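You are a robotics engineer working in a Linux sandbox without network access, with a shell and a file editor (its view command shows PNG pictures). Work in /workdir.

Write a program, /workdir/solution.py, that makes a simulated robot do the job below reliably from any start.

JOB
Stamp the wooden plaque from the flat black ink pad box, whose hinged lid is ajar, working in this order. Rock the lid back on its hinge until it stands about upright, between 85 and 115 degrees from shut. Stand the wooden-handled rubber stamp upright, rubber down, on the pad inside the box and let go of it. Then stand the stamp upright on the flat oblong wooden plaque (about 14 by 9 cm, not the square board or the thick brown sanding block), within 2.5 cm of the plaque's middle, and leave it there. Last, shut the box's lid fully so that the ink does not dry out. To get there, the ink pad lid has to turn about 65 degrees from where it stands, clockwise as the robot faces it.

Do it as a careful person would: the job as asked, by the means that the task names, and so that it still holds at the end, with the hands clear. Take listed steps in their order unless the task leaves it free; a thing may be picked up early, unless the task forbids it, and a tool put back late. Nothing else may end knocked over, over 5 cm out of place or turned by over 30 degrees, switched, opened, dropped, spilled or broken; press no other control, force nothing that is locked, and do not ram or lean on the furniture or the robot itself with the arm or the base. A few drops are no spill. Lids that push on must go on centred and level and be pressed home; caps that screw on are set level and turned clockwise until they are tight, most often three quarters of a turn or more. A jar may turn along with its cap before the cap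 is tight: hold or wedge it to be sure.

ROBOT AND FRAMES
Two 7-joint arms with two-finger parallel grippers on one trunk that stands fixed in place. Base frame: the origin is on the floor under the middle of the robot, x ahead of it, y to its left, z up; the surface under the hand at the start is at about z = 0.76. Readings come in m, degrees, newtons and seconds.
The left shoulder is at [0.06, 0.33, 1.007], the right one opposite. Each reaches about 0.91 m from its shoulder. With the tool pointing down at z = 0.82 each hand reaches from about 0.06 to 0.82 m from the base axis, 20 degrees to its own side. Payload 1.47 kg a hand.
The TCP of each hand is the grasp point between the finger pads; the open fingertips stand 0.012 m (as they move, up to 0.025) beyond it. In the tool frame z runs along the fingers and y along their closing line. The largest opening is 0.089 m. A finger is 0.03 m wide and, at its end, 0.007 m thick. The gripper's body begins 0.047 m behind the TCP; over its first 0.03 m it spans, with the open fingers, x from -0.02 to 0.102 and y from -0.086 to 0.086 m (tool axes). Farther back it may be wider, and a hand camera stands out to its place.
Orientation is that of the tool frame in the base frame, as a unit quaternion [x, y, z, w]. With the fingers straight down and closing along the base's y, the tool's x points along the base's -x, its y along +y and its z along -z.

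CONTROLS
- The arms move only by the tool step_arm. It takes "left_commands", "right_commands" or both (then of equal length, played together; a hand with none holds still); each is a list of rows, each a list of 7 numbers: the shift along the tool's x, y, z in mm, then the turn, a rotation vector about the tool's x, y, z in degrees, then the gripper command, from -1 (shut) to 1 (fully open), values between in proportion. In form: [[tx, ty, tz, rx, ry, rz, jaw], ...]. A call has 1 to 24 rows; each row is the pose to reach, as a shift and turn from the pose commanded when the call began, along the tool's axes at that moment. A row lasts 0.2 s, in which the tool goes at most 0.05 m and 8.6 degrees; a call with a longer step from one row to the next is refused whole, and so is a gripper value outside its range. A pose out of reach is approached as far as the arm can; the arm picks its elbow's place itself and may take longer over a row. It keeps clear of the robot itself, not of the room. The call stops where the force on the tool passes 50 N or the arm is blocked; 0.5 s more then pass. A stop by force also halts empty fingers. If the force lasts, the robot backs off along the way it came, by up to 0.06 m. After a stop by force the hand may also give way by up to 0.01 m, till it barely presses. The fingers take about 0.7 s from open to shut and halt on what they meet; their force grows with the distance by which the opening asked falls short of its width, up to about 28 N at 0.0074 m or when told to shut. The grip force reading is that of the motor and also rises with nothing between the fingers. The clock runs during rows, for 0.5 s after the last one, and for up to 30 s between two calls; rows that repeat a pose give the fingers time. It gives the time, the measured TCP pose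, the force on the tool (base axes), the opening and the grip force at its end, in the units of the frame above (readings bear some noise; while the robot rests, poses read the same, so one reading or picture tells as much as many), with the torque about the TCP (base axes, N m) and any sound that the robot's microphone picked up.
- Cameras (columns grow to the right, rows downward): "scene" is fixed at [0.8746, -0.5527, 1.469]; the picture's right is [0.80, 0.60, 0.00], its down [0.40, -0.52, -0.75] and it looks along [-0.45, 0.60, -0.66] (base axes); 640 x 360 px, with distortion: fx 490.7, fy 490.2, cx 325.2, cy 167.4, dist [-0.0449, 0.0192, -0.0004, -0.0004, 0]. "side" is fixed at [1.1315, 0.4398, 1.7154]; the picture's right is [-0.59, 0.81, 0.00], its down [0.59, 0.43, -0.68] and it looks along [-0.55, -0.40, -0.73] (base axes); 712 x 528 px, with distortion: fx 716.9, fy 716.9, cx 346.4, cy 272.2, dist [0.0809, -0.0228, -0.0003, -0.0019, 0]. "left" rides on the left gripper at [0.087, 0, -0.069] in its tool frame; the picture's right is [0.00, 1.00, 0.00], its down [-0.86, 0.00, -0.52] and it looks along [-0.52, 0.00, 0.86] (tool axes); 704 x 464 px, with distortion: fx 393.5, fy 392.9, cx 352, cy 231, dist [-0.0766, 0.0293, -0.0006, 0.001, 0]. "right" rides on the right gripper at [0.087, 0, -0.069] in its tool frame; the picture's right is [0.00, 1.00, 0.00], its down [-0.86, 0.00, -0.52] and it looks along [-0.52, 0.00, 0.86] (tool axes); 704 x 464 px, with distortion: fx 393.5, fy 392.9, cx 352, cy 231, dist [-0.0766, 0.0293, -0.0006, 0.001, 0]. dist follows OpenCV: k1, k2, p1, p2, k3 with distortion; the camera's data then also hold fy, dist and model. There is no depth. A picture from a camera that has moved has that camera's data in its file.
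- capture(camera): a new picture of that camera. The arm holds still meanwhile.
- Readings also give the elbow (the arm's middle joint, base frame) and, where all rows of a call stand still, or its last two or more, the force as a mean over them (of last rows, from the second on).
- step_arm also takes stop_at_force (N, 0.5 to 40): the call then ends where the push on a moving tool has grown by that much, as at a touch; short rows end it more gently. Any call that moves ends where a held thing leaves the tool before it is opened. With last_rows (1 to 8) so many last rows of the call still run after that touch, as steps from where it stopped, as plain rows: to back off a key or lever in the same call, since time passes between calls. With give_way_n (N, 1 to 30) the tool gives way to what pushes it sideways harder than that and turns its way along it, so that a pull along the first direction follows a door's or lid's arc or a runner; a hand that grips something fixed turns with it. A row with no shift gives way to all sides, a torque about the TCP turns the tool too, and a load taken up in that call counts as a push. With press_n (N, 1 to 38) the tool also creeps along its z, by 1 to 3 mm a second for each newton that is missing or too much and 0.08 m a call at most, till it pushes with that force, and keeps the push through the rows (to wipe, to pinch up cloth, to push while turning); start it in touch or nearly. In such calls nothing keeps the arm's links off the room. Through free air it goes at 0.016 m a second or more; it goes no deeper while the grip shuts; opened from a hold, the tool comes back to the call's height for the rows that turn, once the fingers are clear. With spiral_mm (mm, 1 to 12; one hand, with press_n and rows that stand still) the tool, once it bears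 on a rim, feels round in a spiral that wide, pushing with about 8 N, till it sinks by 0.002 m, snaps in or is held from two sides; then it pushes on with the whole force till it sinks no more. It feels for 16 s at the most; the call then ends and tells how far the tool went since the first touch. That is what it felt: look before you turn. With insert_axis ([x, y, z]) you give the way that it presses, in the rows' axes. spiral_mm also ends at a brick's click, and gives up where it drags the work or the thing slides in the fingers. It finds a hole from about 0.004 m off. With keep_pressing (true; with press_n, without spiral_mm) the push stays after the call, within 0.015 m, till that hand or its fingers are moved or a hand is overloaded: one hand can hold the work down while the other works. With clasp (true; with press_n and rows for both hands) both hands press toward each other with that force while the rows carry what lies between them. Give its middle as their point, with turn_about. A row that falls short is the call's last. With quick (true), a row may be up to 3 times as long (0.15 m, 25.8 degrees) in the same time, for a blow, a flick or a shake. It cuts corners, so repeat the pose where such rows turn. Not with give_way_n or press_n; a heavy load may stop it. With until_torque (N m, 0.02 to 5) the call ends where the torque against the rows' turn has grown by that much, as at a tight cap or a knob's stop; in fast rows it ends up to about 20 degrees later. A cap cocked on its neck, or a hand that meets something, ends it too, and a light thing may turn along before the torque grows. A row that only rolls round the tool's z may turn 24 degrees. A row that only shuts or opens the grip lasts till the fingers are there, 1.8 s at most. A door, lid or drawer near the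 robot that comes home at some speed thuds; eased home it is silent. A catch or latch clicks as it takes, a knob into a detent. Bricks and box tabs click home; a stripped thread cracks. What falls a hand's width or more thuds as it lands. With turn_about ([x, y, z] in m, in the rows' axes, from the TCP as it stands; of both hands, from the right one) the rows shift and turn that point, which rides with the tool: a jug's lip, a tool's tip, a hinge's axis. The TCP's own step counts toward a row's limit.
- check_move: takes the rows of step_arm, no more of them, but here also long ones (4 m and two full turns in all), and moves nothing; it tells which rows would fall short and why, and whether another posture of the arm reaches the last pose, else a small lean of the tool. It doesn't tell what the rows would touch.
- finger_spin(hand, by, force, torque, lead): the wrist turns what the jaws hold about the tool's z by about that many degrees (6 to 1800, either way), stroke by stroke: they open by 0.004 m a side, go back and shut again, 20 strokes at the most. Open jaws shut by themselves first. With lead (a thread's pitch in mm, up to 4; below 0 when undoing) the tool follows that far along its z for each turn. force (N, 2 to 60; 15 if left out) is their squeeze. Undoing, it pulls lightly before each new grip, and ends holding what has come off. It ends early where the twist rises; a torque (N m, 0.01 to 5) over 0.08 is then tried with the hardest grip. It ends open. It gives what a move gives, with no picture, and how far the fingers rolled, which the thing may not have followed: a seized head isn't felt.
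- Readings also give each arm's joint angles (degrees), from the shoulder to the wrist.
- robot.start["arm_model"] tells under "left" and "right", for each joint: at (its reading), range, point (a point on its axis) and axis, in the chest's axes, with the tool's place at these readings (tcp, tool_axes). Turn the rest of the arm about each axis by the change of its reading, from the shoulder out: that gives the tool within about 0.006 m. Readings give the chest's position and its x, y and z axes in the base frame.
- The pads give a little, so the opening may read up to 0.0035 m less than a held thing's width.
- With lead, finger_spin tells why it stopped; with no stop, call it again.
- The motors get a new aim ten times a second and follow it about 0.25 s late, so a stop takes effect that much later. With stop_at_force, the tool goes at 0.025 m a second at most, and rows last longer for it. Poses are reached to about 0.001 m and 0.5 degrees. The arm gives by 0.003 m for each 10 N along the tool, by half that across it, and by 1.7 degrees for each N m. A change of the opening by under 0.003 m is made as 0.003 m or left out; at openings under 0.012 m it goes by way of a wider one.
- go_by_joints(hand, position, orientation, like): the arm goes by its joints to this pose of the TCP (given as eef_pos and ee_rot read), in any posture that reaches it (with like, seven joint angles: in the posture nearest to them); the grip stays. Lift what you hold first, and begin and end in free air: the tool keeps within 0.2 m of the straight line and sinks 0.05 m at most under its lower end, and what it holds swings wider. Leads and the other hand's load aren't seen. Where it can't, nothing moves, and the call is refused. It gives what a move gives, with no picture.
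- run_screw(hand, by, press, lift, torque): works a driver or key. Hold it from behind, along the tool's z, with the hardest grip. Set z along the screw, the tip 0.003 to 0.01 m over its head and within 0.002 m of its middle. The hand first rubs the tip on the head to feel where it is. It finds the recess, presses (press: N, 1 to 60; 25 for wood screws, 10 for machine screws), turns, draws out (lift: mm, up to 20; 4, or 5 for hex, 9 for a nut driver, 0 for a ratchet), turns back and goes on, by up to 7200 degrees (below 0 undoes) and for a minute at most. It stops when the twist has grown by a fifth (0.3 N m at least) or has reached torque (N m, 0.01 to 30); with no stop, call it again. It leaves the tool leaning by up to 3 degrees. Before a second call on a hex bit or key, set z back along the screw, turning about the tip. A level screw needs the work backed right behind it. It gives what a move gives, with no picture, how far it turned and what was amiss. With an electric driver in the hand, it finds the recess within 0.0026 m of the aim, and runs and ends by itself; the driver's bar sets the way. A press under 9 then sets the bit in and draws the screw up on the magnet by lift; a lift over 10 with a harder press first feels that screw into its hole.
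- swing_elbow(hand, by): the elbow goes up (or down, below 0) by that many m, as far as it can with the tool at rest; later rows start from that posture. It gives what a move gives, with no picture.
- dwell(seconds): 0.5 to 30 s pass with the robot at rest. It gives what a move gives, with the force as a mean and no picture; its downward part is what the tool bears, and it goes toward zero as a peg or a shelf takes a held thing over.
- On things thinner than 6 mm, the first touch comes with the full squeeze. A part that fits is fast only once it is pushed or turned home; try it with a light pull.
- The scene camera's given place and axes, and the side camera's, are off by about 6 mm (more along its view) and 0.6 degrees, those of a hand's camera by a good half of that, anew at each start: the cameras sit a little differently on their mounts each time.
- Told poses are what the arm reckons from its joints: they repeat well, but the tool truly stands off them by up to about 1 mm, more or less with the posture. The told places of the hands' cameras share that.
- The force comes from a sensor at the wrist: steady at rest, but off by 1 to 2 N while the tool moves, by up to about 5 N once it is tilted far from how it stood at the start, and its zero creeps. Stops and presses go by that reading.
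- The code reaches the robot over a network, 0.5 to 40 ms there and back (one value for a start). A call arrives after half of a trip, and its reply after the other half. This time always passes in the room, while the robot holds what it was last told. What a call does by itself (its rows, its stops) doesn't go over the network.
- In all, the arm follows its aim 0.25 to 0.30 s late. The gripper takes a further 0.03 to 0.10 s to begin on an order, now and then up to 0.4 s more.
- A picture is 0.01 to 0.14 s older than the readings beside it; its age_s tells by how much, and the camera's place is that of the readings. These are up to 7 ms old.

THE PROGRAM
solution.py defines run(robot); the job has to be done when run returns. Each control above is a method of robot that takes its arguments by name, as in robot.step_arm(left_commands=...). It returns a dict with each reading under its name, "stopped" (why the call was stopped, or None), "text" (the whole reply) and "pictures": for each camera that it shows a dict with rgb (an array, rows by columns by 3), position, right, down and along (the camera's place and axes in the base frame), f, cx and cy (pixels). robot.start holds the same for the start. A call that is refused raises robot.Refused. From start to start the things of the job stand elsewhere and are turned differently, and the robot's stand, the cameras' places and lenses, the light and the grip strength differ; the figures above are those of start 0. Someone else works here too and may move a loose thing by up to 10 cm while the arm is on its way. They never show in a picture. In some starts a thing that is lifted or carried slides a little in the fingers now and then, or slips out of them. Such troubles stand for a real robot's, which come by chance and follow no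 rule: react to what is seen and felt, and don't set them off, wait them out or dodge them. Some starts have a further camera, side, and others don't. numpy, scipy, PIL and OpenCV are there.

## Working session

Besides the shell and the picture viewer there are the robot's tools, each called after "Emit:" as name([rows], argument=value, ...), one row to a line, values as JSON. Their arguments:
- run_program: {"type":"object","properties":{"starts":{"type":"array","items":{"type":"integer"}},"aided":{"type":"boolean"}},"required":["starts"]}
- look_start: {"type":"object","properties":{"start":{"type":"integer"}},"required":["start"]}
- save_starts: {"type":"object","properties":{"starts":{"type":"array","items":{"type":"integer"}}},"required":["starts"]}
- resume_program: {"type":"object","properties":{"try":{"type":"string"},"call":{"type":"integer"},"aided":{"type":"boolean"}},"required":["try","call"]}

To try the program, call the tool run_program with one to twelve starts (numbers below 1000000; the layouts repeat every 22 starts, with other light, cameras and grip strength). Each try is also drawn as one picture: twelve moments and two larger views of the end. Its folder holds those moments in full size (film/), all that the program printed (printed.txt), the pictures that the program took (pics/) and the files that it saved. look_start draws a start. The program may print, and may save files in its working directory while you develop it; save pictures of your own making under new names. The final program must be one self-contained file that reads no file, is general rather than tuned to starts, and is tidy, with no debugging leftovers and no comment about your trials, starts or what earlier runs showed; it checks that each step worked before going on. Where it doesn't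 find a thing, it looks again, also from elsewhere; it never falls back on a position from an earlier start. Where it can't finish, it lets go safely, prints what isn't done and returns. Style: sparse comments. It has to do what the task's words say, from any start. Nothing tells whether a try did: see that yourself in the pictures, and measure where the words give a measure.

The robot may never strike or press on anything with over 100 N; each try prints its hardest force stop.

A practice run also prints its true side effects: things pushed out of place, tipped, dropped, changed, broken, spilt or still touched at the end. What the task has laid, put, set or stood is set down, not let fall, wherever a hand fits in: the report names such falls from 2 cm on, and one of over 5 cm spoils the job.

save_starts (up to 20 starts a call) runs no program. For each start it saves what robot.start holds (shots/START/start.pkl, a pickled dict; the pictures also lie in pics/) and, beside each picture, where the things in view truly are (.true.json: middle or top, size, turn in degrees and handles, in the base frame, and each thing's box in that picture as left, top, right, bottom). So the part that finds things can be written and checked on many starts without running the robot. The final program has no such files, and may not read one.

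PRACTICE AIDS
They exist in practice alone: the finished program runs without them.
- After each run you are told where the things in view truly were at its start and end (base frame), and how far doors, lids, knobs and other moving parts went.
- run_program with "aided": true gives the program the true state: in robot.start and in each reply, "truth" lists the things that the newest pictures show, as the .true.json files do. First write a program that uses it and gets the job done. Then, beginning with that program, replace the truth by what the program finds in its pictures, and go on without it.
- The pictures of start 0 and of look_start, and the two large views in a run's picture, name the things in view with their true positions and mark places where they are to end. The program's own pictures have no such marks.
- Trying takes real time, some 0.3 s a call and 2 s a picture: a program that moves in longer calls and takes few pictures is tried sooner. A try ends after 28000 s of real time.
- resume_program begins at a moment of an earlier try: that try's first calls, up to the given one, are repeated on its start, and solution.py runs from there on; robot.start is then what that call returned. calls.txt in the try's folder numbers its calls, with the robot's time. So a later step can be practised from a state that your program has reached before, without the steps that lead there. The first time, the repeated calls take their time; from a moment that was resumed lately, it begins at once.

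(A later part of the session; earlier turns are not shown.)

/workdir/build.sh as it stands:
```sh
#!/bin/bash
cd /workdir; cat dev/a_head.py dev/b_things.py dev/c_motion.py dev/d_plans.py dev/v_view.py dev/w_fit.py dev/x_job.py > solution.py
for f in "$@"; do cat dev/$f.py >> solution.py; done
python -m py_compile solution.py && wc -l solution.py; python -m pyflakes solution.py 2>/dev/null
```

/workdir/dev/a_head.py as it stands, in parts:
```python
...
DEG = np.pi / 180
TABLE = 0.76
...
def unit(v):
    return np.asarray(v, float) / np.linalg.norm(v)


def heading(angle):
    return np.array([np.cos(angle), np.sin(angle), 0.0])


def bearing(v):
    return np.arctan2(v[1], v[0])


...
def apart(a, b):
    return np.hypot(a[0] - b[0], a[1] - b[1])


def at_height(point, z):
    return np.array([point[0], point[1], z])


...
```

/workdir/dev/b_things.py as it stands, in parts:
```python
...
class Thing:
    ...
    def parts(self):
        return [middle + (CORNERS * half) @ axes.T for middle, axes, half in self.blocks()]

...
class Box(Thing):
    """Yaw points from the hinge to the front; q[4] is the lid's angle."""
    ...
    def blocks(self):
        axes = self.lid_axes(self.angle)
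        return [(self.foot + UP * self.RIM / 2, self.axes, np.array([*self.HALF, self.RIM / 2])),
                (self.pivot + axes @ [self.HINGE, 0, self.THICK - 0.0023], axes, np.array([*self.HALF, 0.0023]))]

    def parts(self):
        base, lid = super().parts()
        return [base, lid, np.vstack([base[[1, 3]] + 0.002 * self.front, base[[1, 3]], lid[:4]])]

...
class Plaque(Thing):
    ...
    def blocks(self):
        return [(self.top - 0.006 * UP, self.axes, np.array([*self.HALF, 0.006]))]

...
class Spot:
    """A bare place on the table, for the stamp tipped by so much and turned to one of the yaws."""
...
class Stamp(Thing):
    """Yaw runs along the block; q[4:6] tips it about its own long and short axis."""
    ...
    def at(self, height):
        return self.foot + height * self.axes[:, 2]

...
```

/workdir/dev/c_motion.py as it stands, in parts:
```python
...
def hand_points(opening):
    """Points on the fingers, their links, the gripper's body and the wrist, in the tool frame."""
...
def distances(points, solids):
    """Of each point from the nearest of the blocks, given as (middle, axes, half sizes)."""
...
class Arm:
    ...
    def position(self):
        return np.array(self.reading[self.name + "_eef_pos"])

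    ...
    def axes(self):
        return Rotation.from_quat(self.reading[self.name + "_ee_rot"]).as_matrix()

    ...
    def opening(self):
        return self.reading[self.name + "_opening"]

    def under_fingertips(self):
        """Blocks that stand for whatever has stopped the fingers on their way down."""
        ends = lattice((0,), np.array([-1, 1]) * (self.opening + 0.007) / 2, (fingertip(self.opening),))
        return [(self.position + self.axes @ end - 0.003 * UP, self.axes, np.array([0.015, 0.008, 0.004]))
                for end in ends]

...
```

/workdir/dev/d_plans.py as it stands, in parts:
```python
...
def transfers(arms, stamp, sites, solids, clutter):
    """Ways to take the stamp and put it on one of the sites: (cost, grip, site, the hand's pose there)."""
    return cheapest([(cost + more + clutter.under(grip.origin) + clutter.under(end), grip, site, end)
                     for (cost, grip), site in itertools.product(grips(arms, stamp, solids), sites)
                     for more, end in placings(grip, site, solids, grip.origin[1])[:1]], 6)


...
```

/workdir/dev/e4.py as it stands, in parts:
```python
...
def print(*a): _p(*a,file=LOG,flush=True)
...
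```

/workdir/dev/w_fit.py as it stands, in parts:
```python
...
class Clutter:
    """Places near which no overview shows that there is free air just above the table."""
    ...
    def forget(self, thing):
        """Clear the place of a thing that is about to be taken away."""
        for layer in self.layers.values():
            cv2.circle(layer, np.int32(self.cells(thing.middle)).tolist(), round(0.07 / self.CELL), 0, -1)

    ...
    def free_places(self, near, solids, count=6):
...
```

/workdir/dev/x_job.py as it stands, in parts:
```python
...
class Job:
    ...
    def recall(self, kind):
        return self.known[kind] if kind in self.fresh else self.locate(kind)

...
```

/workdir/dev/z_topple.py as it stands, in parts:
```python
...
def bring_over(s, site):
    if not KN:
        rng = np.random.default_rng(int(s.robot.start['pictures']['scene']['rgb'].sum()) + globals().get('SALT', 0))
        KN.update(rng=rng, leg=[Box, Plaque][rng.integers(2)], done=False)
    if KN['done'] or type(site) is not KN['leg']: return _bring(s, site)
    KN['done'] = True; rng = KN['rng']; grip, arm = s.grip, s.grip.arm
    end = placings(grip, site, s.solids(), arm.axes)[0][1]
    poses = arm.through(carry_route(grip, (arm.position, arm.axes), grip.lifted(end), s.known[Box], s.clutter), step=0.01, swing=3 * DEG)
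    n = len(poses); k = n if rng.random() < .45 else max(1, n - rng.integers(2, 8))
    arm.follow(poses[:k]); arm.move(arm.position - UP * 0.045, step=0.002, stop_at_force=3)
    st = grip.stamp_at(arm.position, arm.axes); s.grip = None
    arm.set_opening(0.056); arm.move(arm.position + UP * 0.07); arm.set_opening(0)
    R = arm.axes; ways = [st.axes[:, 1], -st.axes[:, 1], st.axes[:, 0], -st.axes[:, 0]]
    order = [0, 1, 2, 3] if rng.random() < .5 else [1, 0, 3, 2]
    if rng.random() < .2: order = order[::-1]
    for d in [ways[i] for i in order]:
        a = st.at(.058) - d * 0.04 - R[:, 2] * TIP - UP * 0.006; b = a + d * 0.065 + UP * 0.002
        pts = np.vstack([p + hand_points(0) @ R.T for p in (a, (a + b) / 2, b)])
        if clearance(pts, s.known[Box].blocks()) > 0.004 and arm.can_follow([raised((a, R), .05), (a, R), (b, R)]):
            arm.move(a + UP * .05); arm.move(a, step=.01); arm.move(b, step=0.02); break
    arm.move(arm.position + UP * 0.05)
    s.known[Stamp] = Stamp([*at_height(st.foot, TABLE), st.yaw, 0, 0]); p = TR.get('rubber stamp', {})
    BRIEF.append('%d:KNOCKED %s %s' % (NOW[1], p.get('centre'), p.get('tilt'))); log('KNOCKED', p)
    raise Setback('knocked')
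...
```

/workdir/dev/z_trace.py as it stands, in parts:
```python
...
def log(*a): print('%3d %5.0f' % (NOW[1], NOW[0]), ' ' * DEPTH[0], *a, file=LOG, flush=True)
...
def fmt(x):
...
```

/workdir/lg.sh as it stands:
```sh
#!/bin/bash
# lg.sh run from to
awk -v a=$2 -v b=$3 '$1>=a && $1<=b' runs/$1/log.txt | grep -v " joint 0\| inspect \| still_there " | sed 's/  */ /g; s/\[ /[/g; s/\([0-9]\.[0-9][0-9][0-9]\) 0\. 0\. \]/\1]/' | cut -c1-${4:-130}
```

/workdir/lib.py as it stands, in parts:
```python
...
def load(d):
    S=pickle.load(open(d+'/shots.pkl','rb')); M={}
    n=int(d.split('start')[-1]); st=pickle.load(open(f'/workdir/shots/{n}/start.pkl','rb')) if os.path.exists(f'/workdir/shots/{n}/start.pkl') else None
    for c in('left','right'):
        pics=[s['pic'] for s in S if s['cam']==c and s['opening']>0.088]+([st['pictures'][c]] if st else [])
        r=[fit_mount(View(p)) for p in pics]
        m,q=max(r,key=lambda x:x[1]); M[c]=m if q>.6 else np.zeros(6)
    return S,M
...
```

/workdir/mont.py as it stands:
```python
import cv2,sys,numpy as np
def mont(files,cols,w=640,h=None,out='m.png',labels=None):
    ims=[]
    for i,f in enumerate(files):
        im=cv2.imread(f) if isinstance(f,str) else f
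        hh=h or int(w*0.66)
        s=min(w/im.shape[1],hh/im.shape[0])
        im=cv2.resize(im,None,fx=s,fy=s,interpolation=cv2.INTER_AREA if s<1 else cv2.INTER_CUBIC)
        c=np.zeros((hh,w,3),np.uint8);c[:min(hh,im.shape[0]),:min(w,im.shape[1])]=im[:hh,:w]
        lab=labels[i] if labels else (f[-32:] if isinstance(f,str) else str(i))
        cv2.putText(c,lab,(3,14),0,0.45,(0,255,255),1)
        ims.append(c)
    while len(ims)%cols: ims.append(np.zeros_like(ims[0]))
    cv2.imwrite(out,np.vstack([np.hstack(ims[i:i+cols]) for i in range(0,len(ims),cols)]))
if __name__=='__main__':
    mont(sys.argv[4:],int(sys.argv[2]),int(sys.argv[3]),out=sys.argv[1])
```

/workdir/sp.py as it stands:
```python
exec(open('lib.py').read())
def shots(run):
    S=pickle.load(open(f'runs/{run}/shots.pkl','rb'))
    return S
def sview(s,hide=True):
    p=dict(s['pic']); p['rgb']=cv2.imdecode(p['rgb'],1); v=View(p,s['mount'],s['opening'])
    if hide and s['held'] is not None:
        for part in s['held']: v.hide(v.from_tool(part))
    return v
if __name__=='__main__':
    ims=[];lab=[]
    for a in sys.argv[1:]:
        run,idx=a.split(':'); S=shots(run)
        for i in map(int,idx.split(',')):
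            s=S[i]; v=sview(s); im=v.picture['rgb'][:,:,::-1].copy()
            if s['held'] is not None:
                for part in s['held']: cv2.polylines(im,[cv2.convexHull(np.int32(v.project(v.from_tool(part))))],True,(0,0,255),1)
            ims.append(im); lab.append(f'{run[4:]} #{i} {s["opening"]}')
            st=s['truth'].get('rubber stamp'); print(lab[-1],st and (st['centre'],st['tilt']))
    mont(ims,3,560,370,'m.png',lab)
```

```bash
cd /workdir && cat > dev/z_shift.py <<'E'

# ======== practice: no side camera; and once, believe a thing at a place where it is not (as if moved after the look)
SHF = {}
_init2 = Job.__init__
def init2(s, r):
    r.start = dict(r.start); r.start['pictures'] = {k: v for k, v in r.start['pictures'].items() if k != 'side'}
    rng = np.random.default_rng(int(r.start['pictures']['scene']['rgb'].sum()))
    SHF.update(rng=rng, todo={(Box, Stamp), (Box, Box), (Plaque, Plaque)} if rng.random() < .6 else {(Box, Stamp), (Plaque, Plaque)})
    _init2(s, r)
Job.__init__ = init2
_sso = Job.stand_stamp_on
def elsewhere(s, t):
    rng = SHF['rng']; best = []
    cl = Clutter(s.overviews)
    for _ in range(300):
        d = heading(rng.uniform(0, 6.28)) * rng.uniform(0.03, 0.098); q = t.q.copy(); q[:3] += d; q[3] += rng.uniform(-.25, .25)
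        u = type(t)(q); pts = np.vstack(u.parts()); pts = np.vstack([pts, (pts + u.middle) / 2])
        out = distances(np.column_stack([pts[:, :2], np.full(len(pts), TABLE + .005)]), t.blocks()) > 0.045
        others = [b for k, o in s.known.items() if k is not type(t) for b in o.blocks()]
        c = (cl.at(pts, aloft=False) * out).mean() + 5 * (distances(pts, others).min() < 0.03) + 5 * (not .42 < q[0] < .78)
        best.append((c + rng.uniform(0, .1) - np.linalg.norm(d), u))
    return min(best, key=lambda b: b[0])[1]
def sso(s, kind):
    for k in (Stamp, Box, Plaque):
        if (kind, k) in SHF['todo']:
            s.recall(kind), s.recall(Stamp), s.recall(Box)
            if k is Stamp and (kind, Box) in SHF['todo'] and False: continue
            SHF['todo'].remove((kind, k)); t = s.known[k]; u = s.known[k] = elsewhere(s, t)
            BRIEF.append('%d:SHIFT %s %.0fmm' % (NOW[1], k.__name__, 1000 * apart(t.foot, u.foot))); log('SHIFT', fmt(t), fmt(u))
            break
    return _sso(s, kind)
Job.stand_stamp_on = sso
E
echo ok
```

```text
ok
```

Emit:
run_program(starts=[245,236,246], aided=true)

```text
start 245: the program ran to its end; ended at 459 s after 257 calls; force stops 0; side effects: none; picture: runs/017_start245/film.png
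truly, at the start (base frame, m): ink pad lid middle [0.428, -0.21, 0.797], turned to 34.8 degrees (shut 0.0, open 180.0); rubber stamp middle [0.445, 0.204, 0.794], turned -90.0 degrees; ink pad middle [0.43, -0.202, 0.767], turned 171.0 degrees; wooden plaque top [0.65, 0.07, 0.774], turned 0.0 degrees; paint brush middle [0.4, -0.4, 0.767], turned 0.0 degrees; wooden plaque middle [0.65, 0.07, 0.767], turned 0.0 degrees; square base board middle [0.4, -0.5, 0.766], turned 0.0 degrees; index card middle [0.635, -0.356, 0.76], turned 0.0 degrees; small wooden block middle [0.6, 0.19, 0.765], turned -12.0 degrees; stir stick middle [0.638, -0.278, 0.761], turned 14.0 degrees; spring clamp middle [0.632, -0.454, 0.773], turned 21.0 degrees; small wooden block middle [0.638, 0.225, 0.765], turned 8.0 degrees; small wooden block middle [0.695, 0.185, 0.765], turned 30.0 degrees; small wooden block middle [0.605, 0.295, 0.765], turned 80.0 degrees; wooden finial middle [0.69, 0.29, 0.785], turned 0.0 degrees; pencil middle [0.65, -0.58, 0.764], turned 12.0 degrees
truly, at the end (base frame, m): ink pad lid middle [0.45, -0.276, 0.777], turned to -0.0 degrees (shut 0.0, open 180.0); rubber stamp middle [0.651, 0.071, 0.808], turned 14.0 degrees; ink pad middle [0.45, -0.277, 0.767], turned 172.0 degrees; wooden plaque top [0.65, 0.07, 0.774], turned 0.0 degrees; square base board middle [0.4, -0.5, 0.766], turned 0.0 degrees; wooden slat middle [0.45, 0.669, 0.773], turned 101.0 degrees; paint brush middle [0.4, -0.4, 0.767], turned 0.0 degrees; round glass plate middle [0.601, 0.62, 0.762], turned 0.0 degrees; spring clamp middle [0.632, -0.454, 0.773], turned 21.0 degrees; pencil middle [0.65, -0.58, 0.764], turned 12.0 degrees; index card middle [0.635, -0.356, 0.76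], turned 0.0 degrees; wooden slat middle [0.741, 0.545, 0.773], turned 96.0 degrees; small wooden block middle [0.605, 0.295, 0.765], turned 80.0 degrees; stir stick middle [0.638, -0.278, 0.761], turned 14.0 degrees; wooden finial middle [0.69, 0.29, 0.785], turned 0.0 degrees
truly, parts that move: ink pad lid turns from 0 (shut) to 180 (open) degrees: 34.8 at the start, -0 to 100 on the way, -0 at the end; battery candle button slides from 0 (shut) to 3 (open) mm: -0 at the start, -0 to -0 on the way, -0 at the end
calls 257 pics 50 sim 459 cpu 150 ['30:the ink pad box is no longer where it was', '134:KNOCKED [0.65, -0.002, 0.781] 110', '134:knocked']

start 236: the program ran to its end; ended at 357 s after 198 calls; force stops 0; side effects: none; picture: runs/017_start236/film.png
truly, at the start (base frame, m): ink pad lid middle [0.627, -0.028, 0.797], turned to 34.8 degrees (shut 0.0, open 180.0); rubber stamp middle [0.667, 0.184, 0.794], turned -90.0 degrees; ink pad middle [0.626, -0.02, 0.767], turned -173.0 degrees; wooden plaque top [0.8, 0.02, 0.774], turned 0.0 degrees; paint brush middle [0.55, -0.45, 0.767], turned 0.0 degrees; stir stick middle [0.788, -0.328, 0.761], turned 14.0 degrees; index card middle [0.785, -0.406, 0.76], turned 0.0 degrees; square base board middle [0.55, -0.55, 0.766], turned 0.0 degrees; spring clamp middle [0.782, -0.504, 0.773], turned 21.0 degrees; lid middle [0.945, -0.17, 0.832], turned -90.0 degrees; wooden plaque middle [0.8, 0.02, 0.767], turned 0.0 degrees; chalk paint jar middle [0.945, -0.17, 0.798], turned -90.0 degrees; paint cup middle [0.968, -0.275, 0.78], turned 0.0 degrees; sanding block middle [0.948, -0.035, 0.775], turned 64.0 degrees
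truly, at the end (base frame, m): ink pad lid middle [0.626, -0.019, 0.777], turned to -0.0 degrees (shut 0.0, open 180.0); rubber stamp middle [0.8, 0.02, 0.808], turned -180.0 degrees; ink pad middle [0.626, -0.021, 0.767], turned -173.0 degrees; wooden plaque top [0.8, 0.02, 0.774], turned 0.0 degrees; adhesive tube cap middle [0.487, 0.647, 0.779], turned -9.0 degrees; square base board middle [0.55, -0.55, 0.766], turned 0.0 degrees; paint brush middle [0.55, -0.45, 0.767], turned 0.0 degrees; wooden slat middle [0.6, 0.619, 0.773], turned 101.0 degrees; craft adhesive tube middle [0.496, 0.709, 0.771], turned -9.0 degrees; candle holder middle [0.749, 0.573, 0.822], turned 0.0 degrees; round glass plate middle [0.751, 0.57, 0.762], turned 0.0 degrees
truly, parts that move: ink pad lid turns from 0 (shut) to 180 (open) degrees: 34.8 at the start, -0 to 100 on the way, -0 at the end; battery candle button slides from 0 (shut) to 3 (open) mm: -0 at the start, -0 to -0 on the way, -0 at the end
calls 198 pics 40 sim 357 cpu 96 ['94:KNOCKED [0.751, 0.075, 0.783] 114', '94:knocked']

start 246: the program ran to its end; ended at 517 s after 269 calls; force stops 0; side effects: none; picture: runs/017_start246/film.png
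truly, at the start (base frame, m): ink pad lid middle [0.775, -0.158, 0.797], turned to 34.8 degrees (shut 0.0, open 180.0); rubber stamp middle [0.625, 0.194, 0.794], turned -90.0 degrees; ink pad middle [0.779, -0.151, 0.767], turned 147.0 degrees; wooden plaque top [0.8, 0.02, 0.774], turned 0.0 degrees; small wooden block middle [0.75, 0.14, 0.765], turned -12.0 degrees; paint brush middle [0.55, -0.45, 0.767], turned 0.0 degrees; small wooden block middle [0.755, 0.245, 0.765], turned 80.0 degrees; small wooden block middle [0.788, 0.175, 0.765], turned 8.0 degrees; wooden plaque middle [0.8, 0.02, 0.767], turned 0.0 degrees; square base board middle [0.55, -0.55, 0.766], turned 0.0 degrees; small wooden block middle [0.845, 0.135, 0.765], turned 30.0 degrees
truly, at the end (base frame, m): ink pad lid middle [0.776, -0.154, 0.777], turned to -0.0 degrees (shut 0.0, open 180.0); rubber stamp middle [0.801, 0.02, 0.808], turned -15.0 degrees; ink pad middle [0.776, -0.155, 0.767], turned 148.0 degrees; wooden plaque top [0.8, 0.02, 0.774], turned 0.0 degrees; adhesive tube cap middle [0.487, 0.647, 0.779], turned -9.0 degrees; square base board middle [0.55, -0.55, 0.766], turned 0.0 degrees; paint brush middle [0.55, -0.45, 0.767], turned 0.0 degrees; wooden slat middle [0.6, 0.619, 0.773], turned 101.0 degrees; craft adhesive tube middle [0.496, 0.709, 0.771], turned -9.0 degrees; candle holder middle [0.749, 0.573, 0.822], turned 0.0 degrees; round glass plate middle [0.751, 0.57, 0.762], turned 0.0 degrees; spring clamp middle [0.782, -0.504, 0.773], turned 21.0 degrees
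truly, parts that move: ink pad lid turns from 0 (shut) to 180 (open) degrees: 34.8 at the start, -0 to 97.4 on the way, -0 at the end; battery candle button slides from 0 (shut) to 3 (open) mm: -0 at the start, -0 to -0 on the way, -0 at the end
calls 269 pics 55 sim 517 cpu 144 ['69:KNOCKED [0.669, -0.127, 0.775] 93', '69:knocked', '168:the stamp is not in the fingers']
```

```bash
cd /workdir && ./build.sh z_trace && sed -n '158,168p;186,196p' runs/016_start245/calls.txt | cut -c1-160; grep -n "KNOCKED" runs/016_start236/log.txt | cut -c1-80;  sed -n '222,228p' runs/016_start236/calls.txt | cut -c1-160
```

```text
1430 solution.py
120: 94   205   KNOCKED {'name': 'rubber stamp', 'centre': [0.755, 0.077, 0.783]
222 413.5 s check_move
223 416.2 s step_arm
224 416.3 s capture
225 416.4 s capture
226 416.5 s capture
227 416.6 s capture
228 422.2 s check_move
```

```bash
cd /workdir && sed -n '158,168p;186,196p' runs/016_start245/calls.txt | cut -c1-160; wc -l runs/016_start245/calls.txt; ls runs | grep 245
```

```text
158 328.6 s step_arm
159 330.0 s step_arm
160 330.9 s step_arm
161 331.8 s step_arm
162 331.9 s check_move
163 336.7 s step_arm
164 338.4 s step_arm
165 338.4 s capture
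166 340.0 s step_arm
167 340.1 s check_move
168 343.0 s step_arm
186 377.7 s step_arm
187 377.7 s check_move
188 380.5 s step_arm
189 380.5 s capture
190 380.5 s capture
191 380.7 s capture
192 380.7 s capture
193 391.3 s check_move
194 394.1 s step_arm
195 394.1 s check_move
196 398.2 s step_arm
411 runs/016_start245/calls.txt
016_start245
017_start245
```

Emit:
resume_program(try="016_start245", call=161, aided=true)

```text
start 245: the program ran to its end; ended at 639 s after 148 calls; force stops 1, the hardest at 50 N; side effects: none; picture: runs/018_start245/film.png
truly, at the start (base frame, m): ink pad lid middle [0.428, -0.21, 0.797], turned to 34.8 degrees (shut 0.0, open 180.0); rubber stamp middle [0.445, 0.204, 0.794], turned -90.0 degrees; ink pad middle [0.43, -0.202, 0.767], turned 171.0 degrees; wooden plaque top [0.65, 0.07, 0.774], turned 0.0 degrees; paint brush middle [0.4, -0.4, 0.767], turned 0.0 degrees; wooden plaque middle [0.65, 0.07, 0.767], turned 0.0 degrees; square base board middle [0.4, -0.5, 0.766], turned 0.0 degrees; index card middle [0.635, -0.356, 0.76], turned 0.0 degrees; small wooden block middle [0.6, 0.19, 0.765], turned -12.0 degrees; stir stick middle [0.638, -0.278, 0.761], turned 14.0 degrees; spring clamp middle [0.632, -0.454, 0.773], turned 21.0 degrees; small wooden block middle [0.638, 0.225, 0.765], turned 8.0 degrees; small wooden block middle [0.695, 0.185, 0.765], turned 30.0 degrees; small wooden block middle [0.605, 0.295, 0.765], turned 80.0 degrees; wooden finial middle [0.69, 0.29, 0.785], turned 0.0 degrees; pencil middle [0.65, -0.58, 0.764], turned 12.0 degrees
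truly, at the end (base frame, m): ink pad lid middle [0.43, -0.201, 0.777], turned to -0.0 degrees (shut 0.0, open 180.0); rubber stamp middle [0.65, 0.071, 0.808], turned 0.0 degrees; ink pad middle [0.43, -0.203, 0.767], turned 170.0 degrees; wooden plaque top [0.65, 0.07, 0.774], turned 0.0 degrees; square base board middle [0.4, -0.5, 0.766], turned 0.0 degrees; wooden slat middle [0.45, 0.669, 0.773], turned 101.0 degrees; paint brush middle [0.4, -0.4, 0.767], turned 0.0 degrees; round glass plate middle [0.601, 0.62, 0.762], turned 0.0 degrees; spring clamp middle [0.632, -0.454, 0.773], turned 21.0 degrees; pencil middle [0.65, -0.58, 0.764], turned 12.0 degrees; index card middle [0.635, -0.356, 0.76], turned 0.0 degrees; wooden slat middle [0.741, 0.545, 0.773], turned 96.0 degrees; small wooden block middle [0.605, 0.295, 0.765], turned 80.0 degrees; stir stick middle [0.638, -0.278, 0.761], turned 14.0 degrees; wooden finial middle [0.69, 0.29, 0.785], turned 0.0 degrees
truly, parts that move: ink pad lid turns from 0 (shut) to 180 (open) degrees: 34.8 at the start, -0 to 99.9 on the way, -0 at the end; battery candle button slides from 0 (shut) to 3 (open) mm: -0 at the start, -0 to -0 on the way, -0 at the end
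calls 148 pics 30 sim 639 cpu 90 []
```

```bash
cd /workdir && ./lg.sh 018_start245 0 400 170 | grep -v "pic \|locate\|matches (\|agree\|candidates\|survey" | head -70; cat runs/016_start245/printed.txt | cut -c1-400
```

```text
 7 346 open_lid
 16 371 -> Box[0.43 -0.202 0.76 80.792 99.743]~2mm
 16 371 -> Box[0.43 -0.202 0.76 80.792 99.743]~2mm
 16 371 open_lid
 16 371 stand_stamp_on Box
 28 418 -> Stamp[0.439 0.085 0.777 313.442 93.547 -0.036]~1mm,tilt 94/93
 28 418 -> Stamp[0.439 0.085 0.777 313.442 93.547 -0.036]~1mm,tilt 94/93
 28 418 move_aside Stamp[0.439 0.085 0.777 313.442 93.547 -0.036]~1mm,tilt 94/93 Box[0.43 -0.202 0.76 80.792 99.743]~2mm
 34 430 pick_up Stamp[0.439 0.085 0.777 313.442 93.547 -0.036]~1mm,tilt 94/93 .
 37 446 check left hand would fall short: row 4, 5, 6, 7, 8, 9, 10, 11, 12, 13, 14, 15, 16, 17, 18, 19, 20, 21, 22, 23, 24 (row 4: joint 6, 7 at its end (1 is at the shou
 38 449 by joints left
 42 452 -> Stamp[0.439 0.084 0.779 313.409 93.547 -0.036]~2mm,tilt 94/93
 44 455 -> Stamp[0.439 0.084 0.778 313.383 93.547 -0.036]~1mm,tilt 94/93
 46 458 carried left [0.391 0.038 0.829] lean 50 legs 1 opening 0.0268
 46 458 -> Spot[0.42 0.06 0.76][16. -0.009]
 46 458 bring_over Spot[0.42 0.06 0.76][16. -0.009]
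 48 458 TILT 93 16 [0.417, 0.058, 0.833]
 48 463 carried left [0.422 0.066 0.87 ] lean -27 legs 1 opening 0.0268
 48 463 -> (Spot[0.42 0.06 0.76][16. -0.009] ([0.424 0.066 0.832] .))
 48 463 set_down ([0.424 0.066 0.832] .)
 49 464 carried left [0.424 0.066 0.87 ] lean -28 legs 1 opening 0.0268
 51 470 stopped stopped in row 3 (left hand): the force on the tool changed by as much [0.424 0.067 0.834]
 52 470 TILT 15 0 [0.423, 0.067, 0.794]
 53 473 -> left
 64 490 -> Stamp[0.423 0.067 0.761 149.968 -0.387 -0.386]~1mm
 64 490 -> Stamp[0.423 0.067 0.76 149.968]~0mm
 64 490 -> Stamp[0.423 0.067 0.76 149.968]~0mm
 64 490 pick_up Stamp[0.423 0.067 0.76 149.968]~0mm .
 71 506 -> Stamp[0.424 0.066 0.76 150.348]~1mm
 73 510 -> Stamp[0.424 0.066 0.76 149.776]~2mm
 75 513 carried left [0.424 0.066 0.859] lean 12 legs 1 opening 0.0264
 75 513 -> Box[0.43 -0.202 0.76 80.792 99.743]~2mm
 75 513 bring_over Box[0.43 -0.202 0.76 80.792 99.743]~2mm
 77 516 carried left [0.431 -0.202 0.859] lean 12 legs 2 opening 0.0264
 78 516 -> Box[0.43 -0.202 0.76 80.525 99.743]~2mm
 78 516 -> (Box[0.43 -0.202 0.76 80.525 99.743]~2mm ([0.431 -0.202 0.835] .))
 78 516 set_down ([0.431 -0.202 0.835] .)
 79 517 carried left [0.431 -0.202 0.859] lean 12 legs 1 opening 0.0264
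 80 521 stopped stopped in row 18 (left hand): the force on the tool changed by as muc [0.431 -0.203 0.835]
 82 524 -> left
 83 524 stand_stamp_on Plaque
 92 537 -> Plaque[0.65 0.069 0.76 -0.054]~1mm
 92 537 -> Plaque[0.65 0.069 0.76 -0.054]~1mm
 92 537 pick_up Stamp[0.43 -0.204 0.774 170.467]~3mm .
 94 542 check left hand would fall short: row 9, 10, 11, 12, 13, 14, 15, 16, 17, 18, 19, 20, 21, 22, 23, 24 (row 9: the arm is stretched; short by 0.007 m and 1.0 degrees
 96 547 by joints left
100 550 -> Stamp[0.43 -0.204 0.774 170.542]~2mm
102 553 -> Stamp[0.43 -0.203 0.774 171.125]~2mm
104 556 carried left [0.431 -0.203 0.859] lean 12 legs 1 opening 0.0264
104 556 -> Plaque[0.65 0.069 0.76 -0.054]~1mm
104 556 bring_over Plaque[0.65 0.069 0.76 -0.054]~1mm
106 560 carried left [0.649 0.07 0.859] lean 12 legs 1 opening 0.0264
107 560 -> Plaque[0.651 0.07 0.76 0.008]~1mm
107 560 -> (Plaque[0.651 0.07 0.76 0.008]~1mm ([0.651 0.07 0.835] .))
107 560 set_down ([0.651 0.07 0.835] .)
108 561 carried left [0.651 0.069 0.859] lean 12 legs 1 opening 0.0264
109 565 stopped stopped in row 19 (left hand): the force on the tool changed by as muc [0.651 0.07 0.836]
111 568 -> left
112 568 shut_lid
117 576 -> Box[0.431 -0.203 0.76 80.736 99.467]~2mm
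117 576 -> Box[0.431 -0.203 0.76 80.736 99.467]~2mm
117 576 push_lid Box[0.431 -0.203 0.76 80.736 99.467]~2mm 0.087
124 586 -> Box[0.431 -0.203 0.76 80.55 99.467]~2mm
127 591 -> Box[0.432 -0.204 0.76 80.703 99.467]~3mm
128 591 LID 99.9 37.8
129 596 LID 37.8 4.2
129 599 -> right
130 599 LID 4.2 -0.0
130 602 stopped stopped in row 10 (right hand): the force on the tool changed by as mu [0.432 -0.197 0.804]
130 602 heard thud
Stopped: the fingers met something on their way to the stamp. Not done: stand the stamp on the plaque; shut the lid; make sure that the stamp still stands on the plaque.
calls 419 pics 86 sim 709 cpu 231 ['61:the stamp is not in the fingers', '162:KNOCKED [0.649, 0.145, 0.781] 108', '162:knocked', '203:the fingers met something on their way to the stamp', '242:the fingers met something on their way to the stamp', '285:the fingers met something on their way to the stamp', '328:the fingers met something on their way to the stamp', '371:the fingers met something on t
```

```bash
cd /workdir && grep -c "50 N\|passed" runs/018_start245/log.txt; grep -h "stopped" runs/018_start245/log.txt | cut -c1-120; for d in runs/013* runs/017*; do echo $d $(grep -B3 heard $d/log.txt | grep "LID\|heard" | awk '{$2="";print}' | tr '\n' ';'); done
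```

```text
0
 51   470     stopped stopped in row 3 (left hand): the force on the tool changed by as much [0.424 0.067 0.834]
 80   521    stopped stopped in row 18 (left hand): the force on the tool changed by as muc [ 0.431 -0.203  0.835]
109   565    stopped stopped in row 19 (left hand): the force on the tool changed by as muc [0.651 0.07  0.836]
130   602   stopped stopped in row 10 (right hand): the force on the tool changed by as mu [ 0.432 -0.197  0.804]
runs/013_start113 148 LID 4.6 -0.0;148 heard thud;
runs/013_start143 117 LID 4.6 -0.0;117 heard thud;
runs/013_start201 108 LID 4.7 -0.0;108 heard thud;
runs/013_start202 229 LID 30.6 1.9;230 heard thud;
runs/013_start203 194 LID 5.4 -0.0;194 heard thud;
runs/013_start204 118 LID 5.2 -0.0;118 heard thud;
runs/013_start205 108 LID 5.4 -0.0;108 heard thud;
runs/013_start206 108 LID 5.2 -0.0;108 heard thud;
runs/013_start207 127 LID 5.3 -0.0;127 heard thud;
runs/013_start208 117 LID 5.0 -0.0;117 heard thud;
runs/013_start209 211 LID 4.6 -0.0;211 heard thud;
runs/013_start210 111 LID 5.1 -0.0;111 heard thud;
runs/017_start236 184 LID 4.3 -0.0;184 heard thud;
runs/017_start245 238 LID 4.9 -0.0;238 heard thud;
runs/017_start246 245 LID 5.2 -0.0;245 heard thud;
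```

```bash
cd /workdir && sed -e 's/leg=\[Box, Plaque\]\[rng.integers(2)\]/leg=Plaque/' -e 's/k = n if rng.random() < .45 else max(1, n - rng.integers(2, 8))/k = n/' -e 's/    for d in \[ways\[i\] for i in order\]:/    for d in sorted(ways, key=lambda w: -w[1]):/' dev/z_topple.py > dev/z_topple2.py && diff dev/z_topple.py dev/z_topple2.py | grep -c '^>' && ./build.sh z_trace z_topple2
```

```text
3
1458 solution.py
```

Emit:
run_program(starts=[245,236,248,249], aided=true)

```text
start 245: the program ran to its end; ended at 392 s after 214 calls; force stops 0; side effects: none; picture: runs/019_start245/film.png
truly, at the start (base frame, m): ink pad lid middle [0.428, -0.21, 0.797], turned to 34.8 degrees (shut 0.0, open 180.0); rubber stamp middle [0.445, 0.204, 0.794], turned -90.0 degrees; ink pad middle [0.43, -0.202, 0.767], turned 171.0 degrees; wooden plaque top [0.65, 0.07, 0.774], turned 0.0 degrees; paint brush middle [0.4, -0.4, 0.767], turned 0.0 degrees; wooden plaque middle [0.65, 0.07, 0.767], turned 0.0 degrees; square base board middle [0.4, -0.5, 0.766], turned 0.0 degrees; index card middle [0.635, -0.356, 0.76], turned 0.0 degrees; small wooden block middle [0.6, 0.19, 0.765], turned -12.0 degrees; stir stick middle [0.638, -0.278, 0.761], turned 14.0 degrees; spring clamp middle [0.632, -0.454, 0.773], turned 21.0 degrees; small wooden block middle [0.638, 0.225, 0.765], turned 8.0 degrees; small wooden block middle [0.695, 0.185, 0.765], turned 30.0 degrees; small wooden block middle [0.605, 0.295, 0.765], turned 80.0 degrees; wooden finial middle [0.69, 0.29, 0.785], turned 0.0 degrees; pencil middle [0.65, -0.58, 0.764], turned 12.0 degrees
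truly, at the end (base frame, m): ink pad lid middle [0.43, -0.202, 0.777], turned to -0.0 degrees (shut 0.0, open 180.0); rubber stamp middle [0.651, 0.07, 0.808], turned 0.0 degrees; ink pad middle [0.43, -0.203, 0.767], turned 171.0 degrees; wooden plaque top [0.65, 0.07, 0.774], turned 0.0 degrees; square base board middle [0.4, -0.5, 0.766], turned 0.0 degrees; wooden slat middle [0.45, 0.669, 0.773], turned 101.0 degrees; paint brush middle [0.4, -0.4, 0.767], turned 0.0 degrees; round glass plate middle [0.601, 0.62, 0.762], turned 0.0 degrees; spring clamp middle [0.632, -0.454, 0.773], turned 21.0 degrees; pencil middle [0.65, -0.58, 0.764], turned 12.0 degrees; index card middle [0.635, -0.356, 0.76], turned 0.0 degrees; wooden slat middle [0.741, 0.545, 0.773], turned 96.0 degrees; small wooden block middle [0.605, 0.295, 0.765], turned 80.0 degrees; stir stick middle [0.638, -0.278, 0.761], turned 14.0 degrees; wooden finial middle [0.69, 0.29, 0.785], turned 0.0 degrees
truly, parts that move: ink pad lid turns from 0 (shut) to 180 (open) degrees: 34.8 at the start, -0 to 99.3 on the way, -0 at the end; battery candle button slides from 0 (shut) to 3 (open) mm: -0 at the start, -0 to -0 on the way, -0 at the end
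calls 214 pics 43 sim 392 cpu 124 ['108:KNOCKED [0.643, 0.141, 0.781] 110', '108:knocked']

start 236: the program ran to its end; ended at 416 s after 235 calls; force stops 0; side effects: none; picture: runs/019_start236/film.png
truly, at the start (base frame, m): ink pad lid middle [0.627, -0.028, 0.797], turned to 34.8 degrees (shut 0.0, open 180.0); rubber stamp middle [0.667, 0.184, 0.794], turned -90.0 degrees; ink pad middle [0.626, -0.02, 0.767], turned -173.0 degrees; wooden plaque top [0.8, 0.02, 0.774], turned 0.0 degrees; paint brush middle [0.55, -0.45, 0.767], turned 0.0 degrees; stir stick middle [0.788, -0.328, 0.761], turned 14.0 degrees; index card middle [0.785, -0.406, 0.76], turned 0.0 degrees; square base board middle [0.55, -0.55, 0.766], turned 0.0 degrees; spring clamp middle [0.782, -0.504, 0.773], turned 21.0 degrees; lid middle [0.945, -0.17, 0.832], turned -90.0 degrees; wooden plaque middle [0.8, 0.02, 0.767], turned 0.0 degrees; chalk paint jar middle [0.945, -0.17, 0.798], turned -90.0 degrees; paint cup middle [0.968, -0.275, 0.78], turned 0.0 degrees; sanding block middle [0.948, -0.035, 0.775], turned 64.0 degrees
truly, at the end (base frame, m): ink pad lid middle [0.622, -0.018, 0.777], turned to -0.0 degrees (shut 0.0, open 180.0); rubber stamp middle [0.801, 0.019, 0.808], turned 180.0 degrees; ink pad middle [0.622, -0.019, 0.767], turned -171.0 degrees; wooden plaque top [0.799, 0.02, 0.774], turned 0.0 degrees; adhesive tube cap middle [0.487, 0.647, 0.779], turned -9.0 degrees; square base board middle [0.55, -0.55, 0.766], turned 0.0 degrees; paint brush middle [0.55, -0.45, 0.767], turned 0.0 degrees; wooden slat middle [0.6, 0.619, 0.773], turned 101.0 degrees; craft adhesive tube middle [0.496, 0.709, 0.771], turned -9.0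 degrees; candle holder middle [0.749, 0.573, 0.822], turned 0.0 degrees; round glass plate middle [0.751, 0.57, 0.762], turned 0.0 degrees
truly, parts that move: ink pad lid turns from 0 (shut) to 180 (open) degrees: 34.8 at the start, -0 to 99.6 on the way, -0 at the end; battery candle button slides from 0 (shut) to 3 (open) mm: -0 at the start, -0 to -0 on the way, -0 at the end
calls 235 pics 47 sim 416 cpu 109 ['94:KNOCKED [0.665, 0.072, 0.775] 93', '94:knocked', '162:the stamp is not held properly']

start 248: the program ran to its end; ended at 396 s after 194 calls; force stops 0; side effects: none; picture: runs/019_start248/film.png
truly, at the start (base frame, m): ink pad lid middle [0.563, -0.398, 0.797], turned to 34.8 degrees (shut 0.0, open 180.0); rubber stamp middle [0.629, 0.152, 0.794], turned -90.0 degrees; ink pad middle [0.559, -0.391, 0.767], turned -150.0 degrees; wooden plaque top [0.75, -0.03, 0.774], turned 0.0 degrees; paint brush middle [0.5, -0.5, 0.767], turned 0.0 degrees; square base board middle [0.5, -0.6, 0.766], turned 0.0 degrees; spring clamp middle [0.732, -0.554, 0.773], turned 21.0 degrees; index card middle [0.735, -0.456, 0.76], turned 0.0 degrees; stir stick middle [0.738, -0.378, 0.761], turned 14.0 degrees
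truly, at the end (base frame, m): ink pad lid middle [0.58, -0.412, 0.777], turned to -0.0 degrees (shut 0.0, open 180.0); rubber stamp middle [0.751, -0.03, 0.808], turned -45.0 degrees; ink pad middle [0.581, -0.413, 0.767], turned -149.0 degrees; wooden plaque top [0.75, -0.03, 0.774], turned 0.0 degrees; adhesive tube cap middle [0.437, 0.597, 0.779], turned -9.0 degrees; square base board middle [0.5, -0.6, 0.766], turned 0.0 degrees; paint brush middle [0.5, -0.5, 0.767], turned 0.0 degrees; wooden slat middle [0.55, 0.569, 0.773], turned 101.0 degrees; craft adhesive tube middle [0.446, 0.659, 0.771], turned -9.0 degrees; candle holder middle [0.699, 0.523, 0.822], turned 0.0 degrees; round glass plate middle [0.701, 0.52, 0.762], turned 0.0 degrees; spring clamp middle [0.732, -0.554, 0.773], turned 21.0 degrees; wooden slat middle [0.721, 0.687, 0.773], turned -5.0 degrees; wooden slat middle [0.735, 0.665, 0.773], turned -5.0 degrees; index card middle [0.735, -0.456, 0.76], turned 0.0 degrees; pencil middle [0.75, -0.68, 0.764], turned 12.0 degrees
truly, parts that move: ink pad lid turns from 0 (shut) to 180 (open) degrees: 34.8 at the start, -0 to 99.8 on the way, -0 at the end; battery candle button slides from 0 (shut) to 3 (open) mm: -0 at the start, -0 to -0 on the way, -0 at the end
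calls 194 pics 40 sim 396 cpu 125 ['30:the ink pad box is no longer where it was', '120:KNOCKED [0.727, 0.003, 0.808] 0', '120:knocked']

start 249: the program ran to its end; ended at 435 s after 232 calls; force stops 0; side effects: none; picture: runs/019_start249/film.png
truly, at the start (base frame, m): ink pad lid middle [0.756, -0.279, 0.797], turned to 34.8 degrees (shut 0.0, open 180.0); rubber stamp middle [0.648, 0.157, 0.794], turned -90.0 degrees; ink pad middle [0.752, -0.286, 0.767], turned -23.0 degrees; wooden plaque top [0.75, -0.03, 0.774], turned 0.0 degrees; paint brush middle [0.5, -0.5, 0.767], turned 0.0 degrees; small wooden block middle [0.7, 0.09, 0.765], turned -12.0 degrees; small wooden block middle [0.705, 0.195, 0.765], turned 80.0 degrees
truly, at the end (base frame, m): ink pad lid middle [0.752, -0.286, 0.777], turned to -0.0 degrees (shut 0.0, open 180.0); rubber stamp middle [0.75, -0.031, 0.808], turned -15.0 degrees; ink pad middle [0.753, -0.285, 0.767], turned -23.0 degrees; wooden plaque top [0.75, -0.03, 0.774], turned 0.0 degrees; adhesive tube cap middle [0.437, 0.597, 0.779], turned -9.0 degrees; square base board middle [0.5, -0.6, 0.766], turned 0.0 degrees; wooden slat middle [0.55, 0.569, 0.773], turned 101.0 degrees; paint brush middle [0.5, -0.5, 0.767], turned 0.0 degrees; craft adhesive tube middle [0.446, 0.659, 0.771], turned -9.0 degrees; candle holder middle [0.699, 0.523, 0.822], turned 0.0 degrees; round glass plate middle [0.701, 0.52, 0.762], turned 0.0 degrees; spring clamp middle [0.732, -0.554, 0.773], turned 21.0 degrees; wooden slat middle [0.721, 0.687, 0.773], turned -5.0 degrees; wooden slat middle [0.735, 0.665, 0.773], turned -5.0 degrees; index card middle [0.735, -0.456, 0.76], turned 0.0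 degrees; pencil middle [0.75, -0.68, 0.764], turned 12.0 degrees
truly, parts that move: ink pad lid turns from 0 (shut) to 180 (open) degrees: 34.8 at the start, -0 to 98 on the way, -0 at the end; battery candle button slides from 0 (shut) to 3 (open) mm: -0 at the start, -0 to -0 on the way, -0 at the end
calls 232 pics 47 sim 435 cpu 134 ['97:KNOCKED [0.679, -0.165, 0.775] 93', '97:knocked', '161:the stamp is not in the fingers']
```

```bash
cd /workdir && cat rp4.py | head -50; ./lg.sh 019_start236 150 200 170 | grep -v "pic \|locate\|matches (\|agree\|candidates\|survey" | head -40
```

```text
src=open('sp.py').read(); exec(src[:src.index("if __name__")])
ln=lambda R:np.degrees(np.arccos(-R[2,2]))*np.sign(R[2,0])
D=lambda q:[*q[:3],*np.radians(q[3:])]
S=shots('015_start236'); K=S[-1]['known']; G=lambda q:[*q[:3],*np.degrees(q[3:])]
V=[sview(s) for s in S[:4]]
for n,st,box,pl in [(236,G(K['Stamp']),G(K['Box']),G(K['Plaque'])),(139,[0.756,0.018,0.795,138.589,108.815,1.094],[0.751,-0.287,0.76,246.948,98.806],[0.747,-0.028,0.76,0.211]),
  (139,[0.753,0.031,0.789,90.169,100.445,32.276],[0.751,-0.287,0.76,246.948,98.806],[0.747,-0.028,0.76,0.211]),
  (142,[0.463,-0.369,0.782,6.699,35.016,0.502],[0.464,-0.366,0.76,96.791,98.845],None),
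  (147,[0.531,0.084,0.788,253.119,66.242,0.829],[0.513,0.09,0.76,343.475,99.282],None),
  (147,[0.6,0.2,0.76,253.119,0,0],[0.513,0.0,0.76,343.475,99.282],None)]:
    class R: start=pickle.load(open(f'shots/{n%22}/start.pkl','rb'))
    arms=[Arm(R,'left'),Arm(R,'right')]
    st=Stamp(D(st)); box=Box(D(box)); solids=box.blocks()+(Plaque(D(pl)).blocks() if pl else []); t0=time.time()
    Gs=grips(arms,st,solids); print(n,len(Gs),'%.1fs'%(time.time()-t0),st.q)
    cl=Clutter(V); cl.forget(st); places=cl.free_places(st.middle,solids); tip=st.q[4:6]
    if st.tilt<.1: continue
    yaws = np.pi + st.yaw - bearing(st.axes[:, 2]) + np.array([0, -20, 20, -40, 40]) * DEG
    for plan in ([Spot(p, unit(tip) * [16 * DEG, 24 * DEG]) for p in places],[Spot(p, tip, yaws) for p in places],[Spot(p, tip) for p in places]):
        for c,g,s,e in transfers(arms,st,plan,solids,cl)[:1]: print('   %.1f %s w%.3f pick %.0f place %.0f'%(c,g.arm.name,g.hold.width,ln(g.origin[1]),ln(e[1])),np.int32((st.at(g.hold.height)-g.origin[0])@g.origin[1]*1e3),s.top,np.degrees(s.stamp_tip),'%.1fs'%(time.time()-t0))
150 290 check left hand would fall short: row 18, 19, 20, 21, 22 (row 18: the arm is stretched; short by 0.017 m and 0.0 degrees; another posture of the arm reaches the l
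152 294 by joints left
156 297 -> Stamp[0.661 0.169 0.76 2.351]~1mm
158 300 -> Stamp[0.661 0.169 0.76 2.439]~1mm
160 304 carried left [0.659 0.17 0.859] lean 30 legs 1 opening 0.0269
160 304 -> Plaque[0.799 0.019 0.76 180.06 ]~1mm
160 304 bring_over Plaque[0.799 0.019 0.76 180.06 ]~1mm
162 307 carried left [0.798 0.019 0.859] lean 30 legs 2 opening 0.0175
162 307 !! Setback the stamp is not held properly
162 307 clear_hands
163 308 stopped stopped in row 2 (left hand): the held thing left the tool; the comman [0.798 0.019 0.887]
169 321 stand_stamp_on Plaque
173 324 -> Plaque[0.799 0.019 0.76 180.086]~1mm
173 324 -> Plaque[0.799 0.019 0.76 180.086]~1mm
181 336 -> Stamp[0.783 0.026 0.775 6.233 -0.513 -0.162]~2mm
181 336 -> Stamp[0.783 0.026 0.774 6.233]~1mm
184 344 -> Box[0.621 -0.019 0.76 99.638 98.831]~2mm
184 344 -> Box[0.621 -0.019 0.76 99.638 98.831]~2mm
184 344 pick_up Stamp[0.783 0.026 0.774 6.233]~1mm .
190 350 -> Stamp[0.783 0.026 0.774 5.692]~1mm
192 353 -> Stamp[0.783 0.027 0.774 5.403]~0mm
194 356 carried left [0.781 0.027 0.858] lean 30 legs 1 opening 0.0273
194 356 -> Plaque[0.799 0.019 0.76 180.086]~1mm
194 356 bring_over Plaque[0.799 0.019 0.76 180.086]~1mm
196 357 carried left [0.797 0.02 0.859] lean 30 legs 1 opening 0.0273
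197 357 -> Plaque[0.8 0.018 0.76 180.165]~3mm
197 357 -> (Plaque[0.8 0.018 0.76 180.165]~3mm ([0.798 0.019 0.835] .))
197 357 set_down ([0.798 0.019 0.835] .)
198 358 carried left [0.798 0.018 0.859] lean 30 legs 1 opening 0.0273
199 363 stopped stopped in row 20 (left hand): the force on the tool changed by as muc [0.799 0.019 0.835]
```

```bash
cd /workdir && cat > rp6.py <<'E'
src=open('sp.py').read(); exec(src[:src.index("if __name__")])
ln=lambda R:np.degrees(np.arccos(-R[2,2]))*np.sign(R[2,0])
for run,i,n,zstop in (('016_start245',40,245,0.796),('016_start236',51,236,0.796)):
    S=shots(run); K=S[i]['known']; V=[sview(s) for s in S[i-4:i]]
    class R: start=pickle.load(open(f'shots/{n%22}/start.pkl','rb'))
    arms=[Arm(R,'left'),Arm(R,'right')]
    st=Stamp(K['Stamp']); solids=Box(K['Box']).blocks()+Plaque(K['Plaque']).blocks(); felt=[]
    cl=Clutter(V); cl.forget(st); tip=st.q[4:6]
    for it in range(3):
        so=solids+felt; places=cl.free_places(st.middle,so)
        yaws = np.pi + st.yaw - bearing(st.axes[:, 2]) + np.array([0, -20, 20, -40, 40]) * DEG
        opts=[w for plan in ([Spot(p, unit(tip) * [16 * DEG, 24 * DEG]) for p in places],[Spot(p, tip, yaws) for p in places],[Spot(p, tip) for p in places]) for w in transfers(arms,st,plan,so,cl)]
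        if not opts: print('none'); break
        c,g,s,e=opts[0]; p,Rr=g.origin
        low=(p+hand_points(g.hold.opening)@Rr.T)[:,2].min()-TABLE
        print(run,it,'%.1f %s w%.3f pick %.0f place %.0f lowest %.4f'%(c,g.arm.name,g.hold.width,ln(Rr),ln(e[1]),low),p,np.int32((st.at(g.hold.height)-p)@Rr*1e3),s.top,np.degrees(s.stamp_tip))
        if low>0.011: break
        a=g.arm; a.reading=dict(a.reading); a.reading[a.name+'_eef_pos']=at_height(p,p[2]+0.0095-low); a.reading[a.name+'_ee_rot']=Rotation.from_matrix(Rr).as_quat(); a.reading[a.name+'_opening']=g.hold.opening
        felt+=a.under_fingertips()
E
./build.sh && cat lib.py | head -12 && python rp6.py
```

```text
1328 solution.py
```

```bash
cd /workdir && python rp6.py; echo rc $?; cat lib.py | head
```

```text
016_start245 0 14.9 left w0.027 pick 50 place -42 lowest 0.0049 [0.65 0.18 0.79] [-7  0 17] [0.52 0.08 0.76] [16.    0.08]
016_start245 1 11.1 left w0.060 pick 0 place 0 lowest 0.0260 [0.65 0.12 0.8 ] [ 0  0 10] [0.52 0.14 0.76] [107.91   0.36]
016_start236 0 11.5 left w0.027 pick 40 place -31 lowest 0.0044 [0.75 0.18 0.79] [-4  0 10] [0.62 0.22 0.76] [16.   -0.13]
016_start236 1 11.5 left w0.027 pick 40 place -31 lowest 0.0095 [0.75 0.19 0.8 ] [ 0  0 20] [0.6  0.2  0.76] [16.   -0.13]
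016_start236 2 24.7 right w0.060 pick 50 place 50 lowest 0.0080 [0.74 0.12 0.79] [ 0  0 17] [0.6  0.2  0.76] [84.17 -0.45]
rc 0
import pickle,glob,json,sys,time,os
from mont import mont
def dbg(*a): pass
def note(*a): pass
for f in ('a_head','b_things','c_motion','d_plans','v_view','w_fit'):
    if os.path.exists(f'/workdir/dev/{f}.py'): exec(compile(open(f'/workdir/dev/{f}.py').read(),f,'exec'))
np.set_printoptions(precision=2,suppress=True,linewidth=160)
def tbox(T): p=T['ink pad']; return Box([*p['centre'][:2],TABLE,(p['yaw']-90)*DEG,T['ink pad lid']['now']*DEG])
def tstamp(T): p=T['rubber stamp']; return Stamp([*p['centre'][:2],p['centre'][2]-0.034,p['yaw']*DEG,0,0])
def tplaque(T): p=T['wooden plaque']; return Plaque([*p['centre'][:2],TABLE,p['yaw']*DEG])
```

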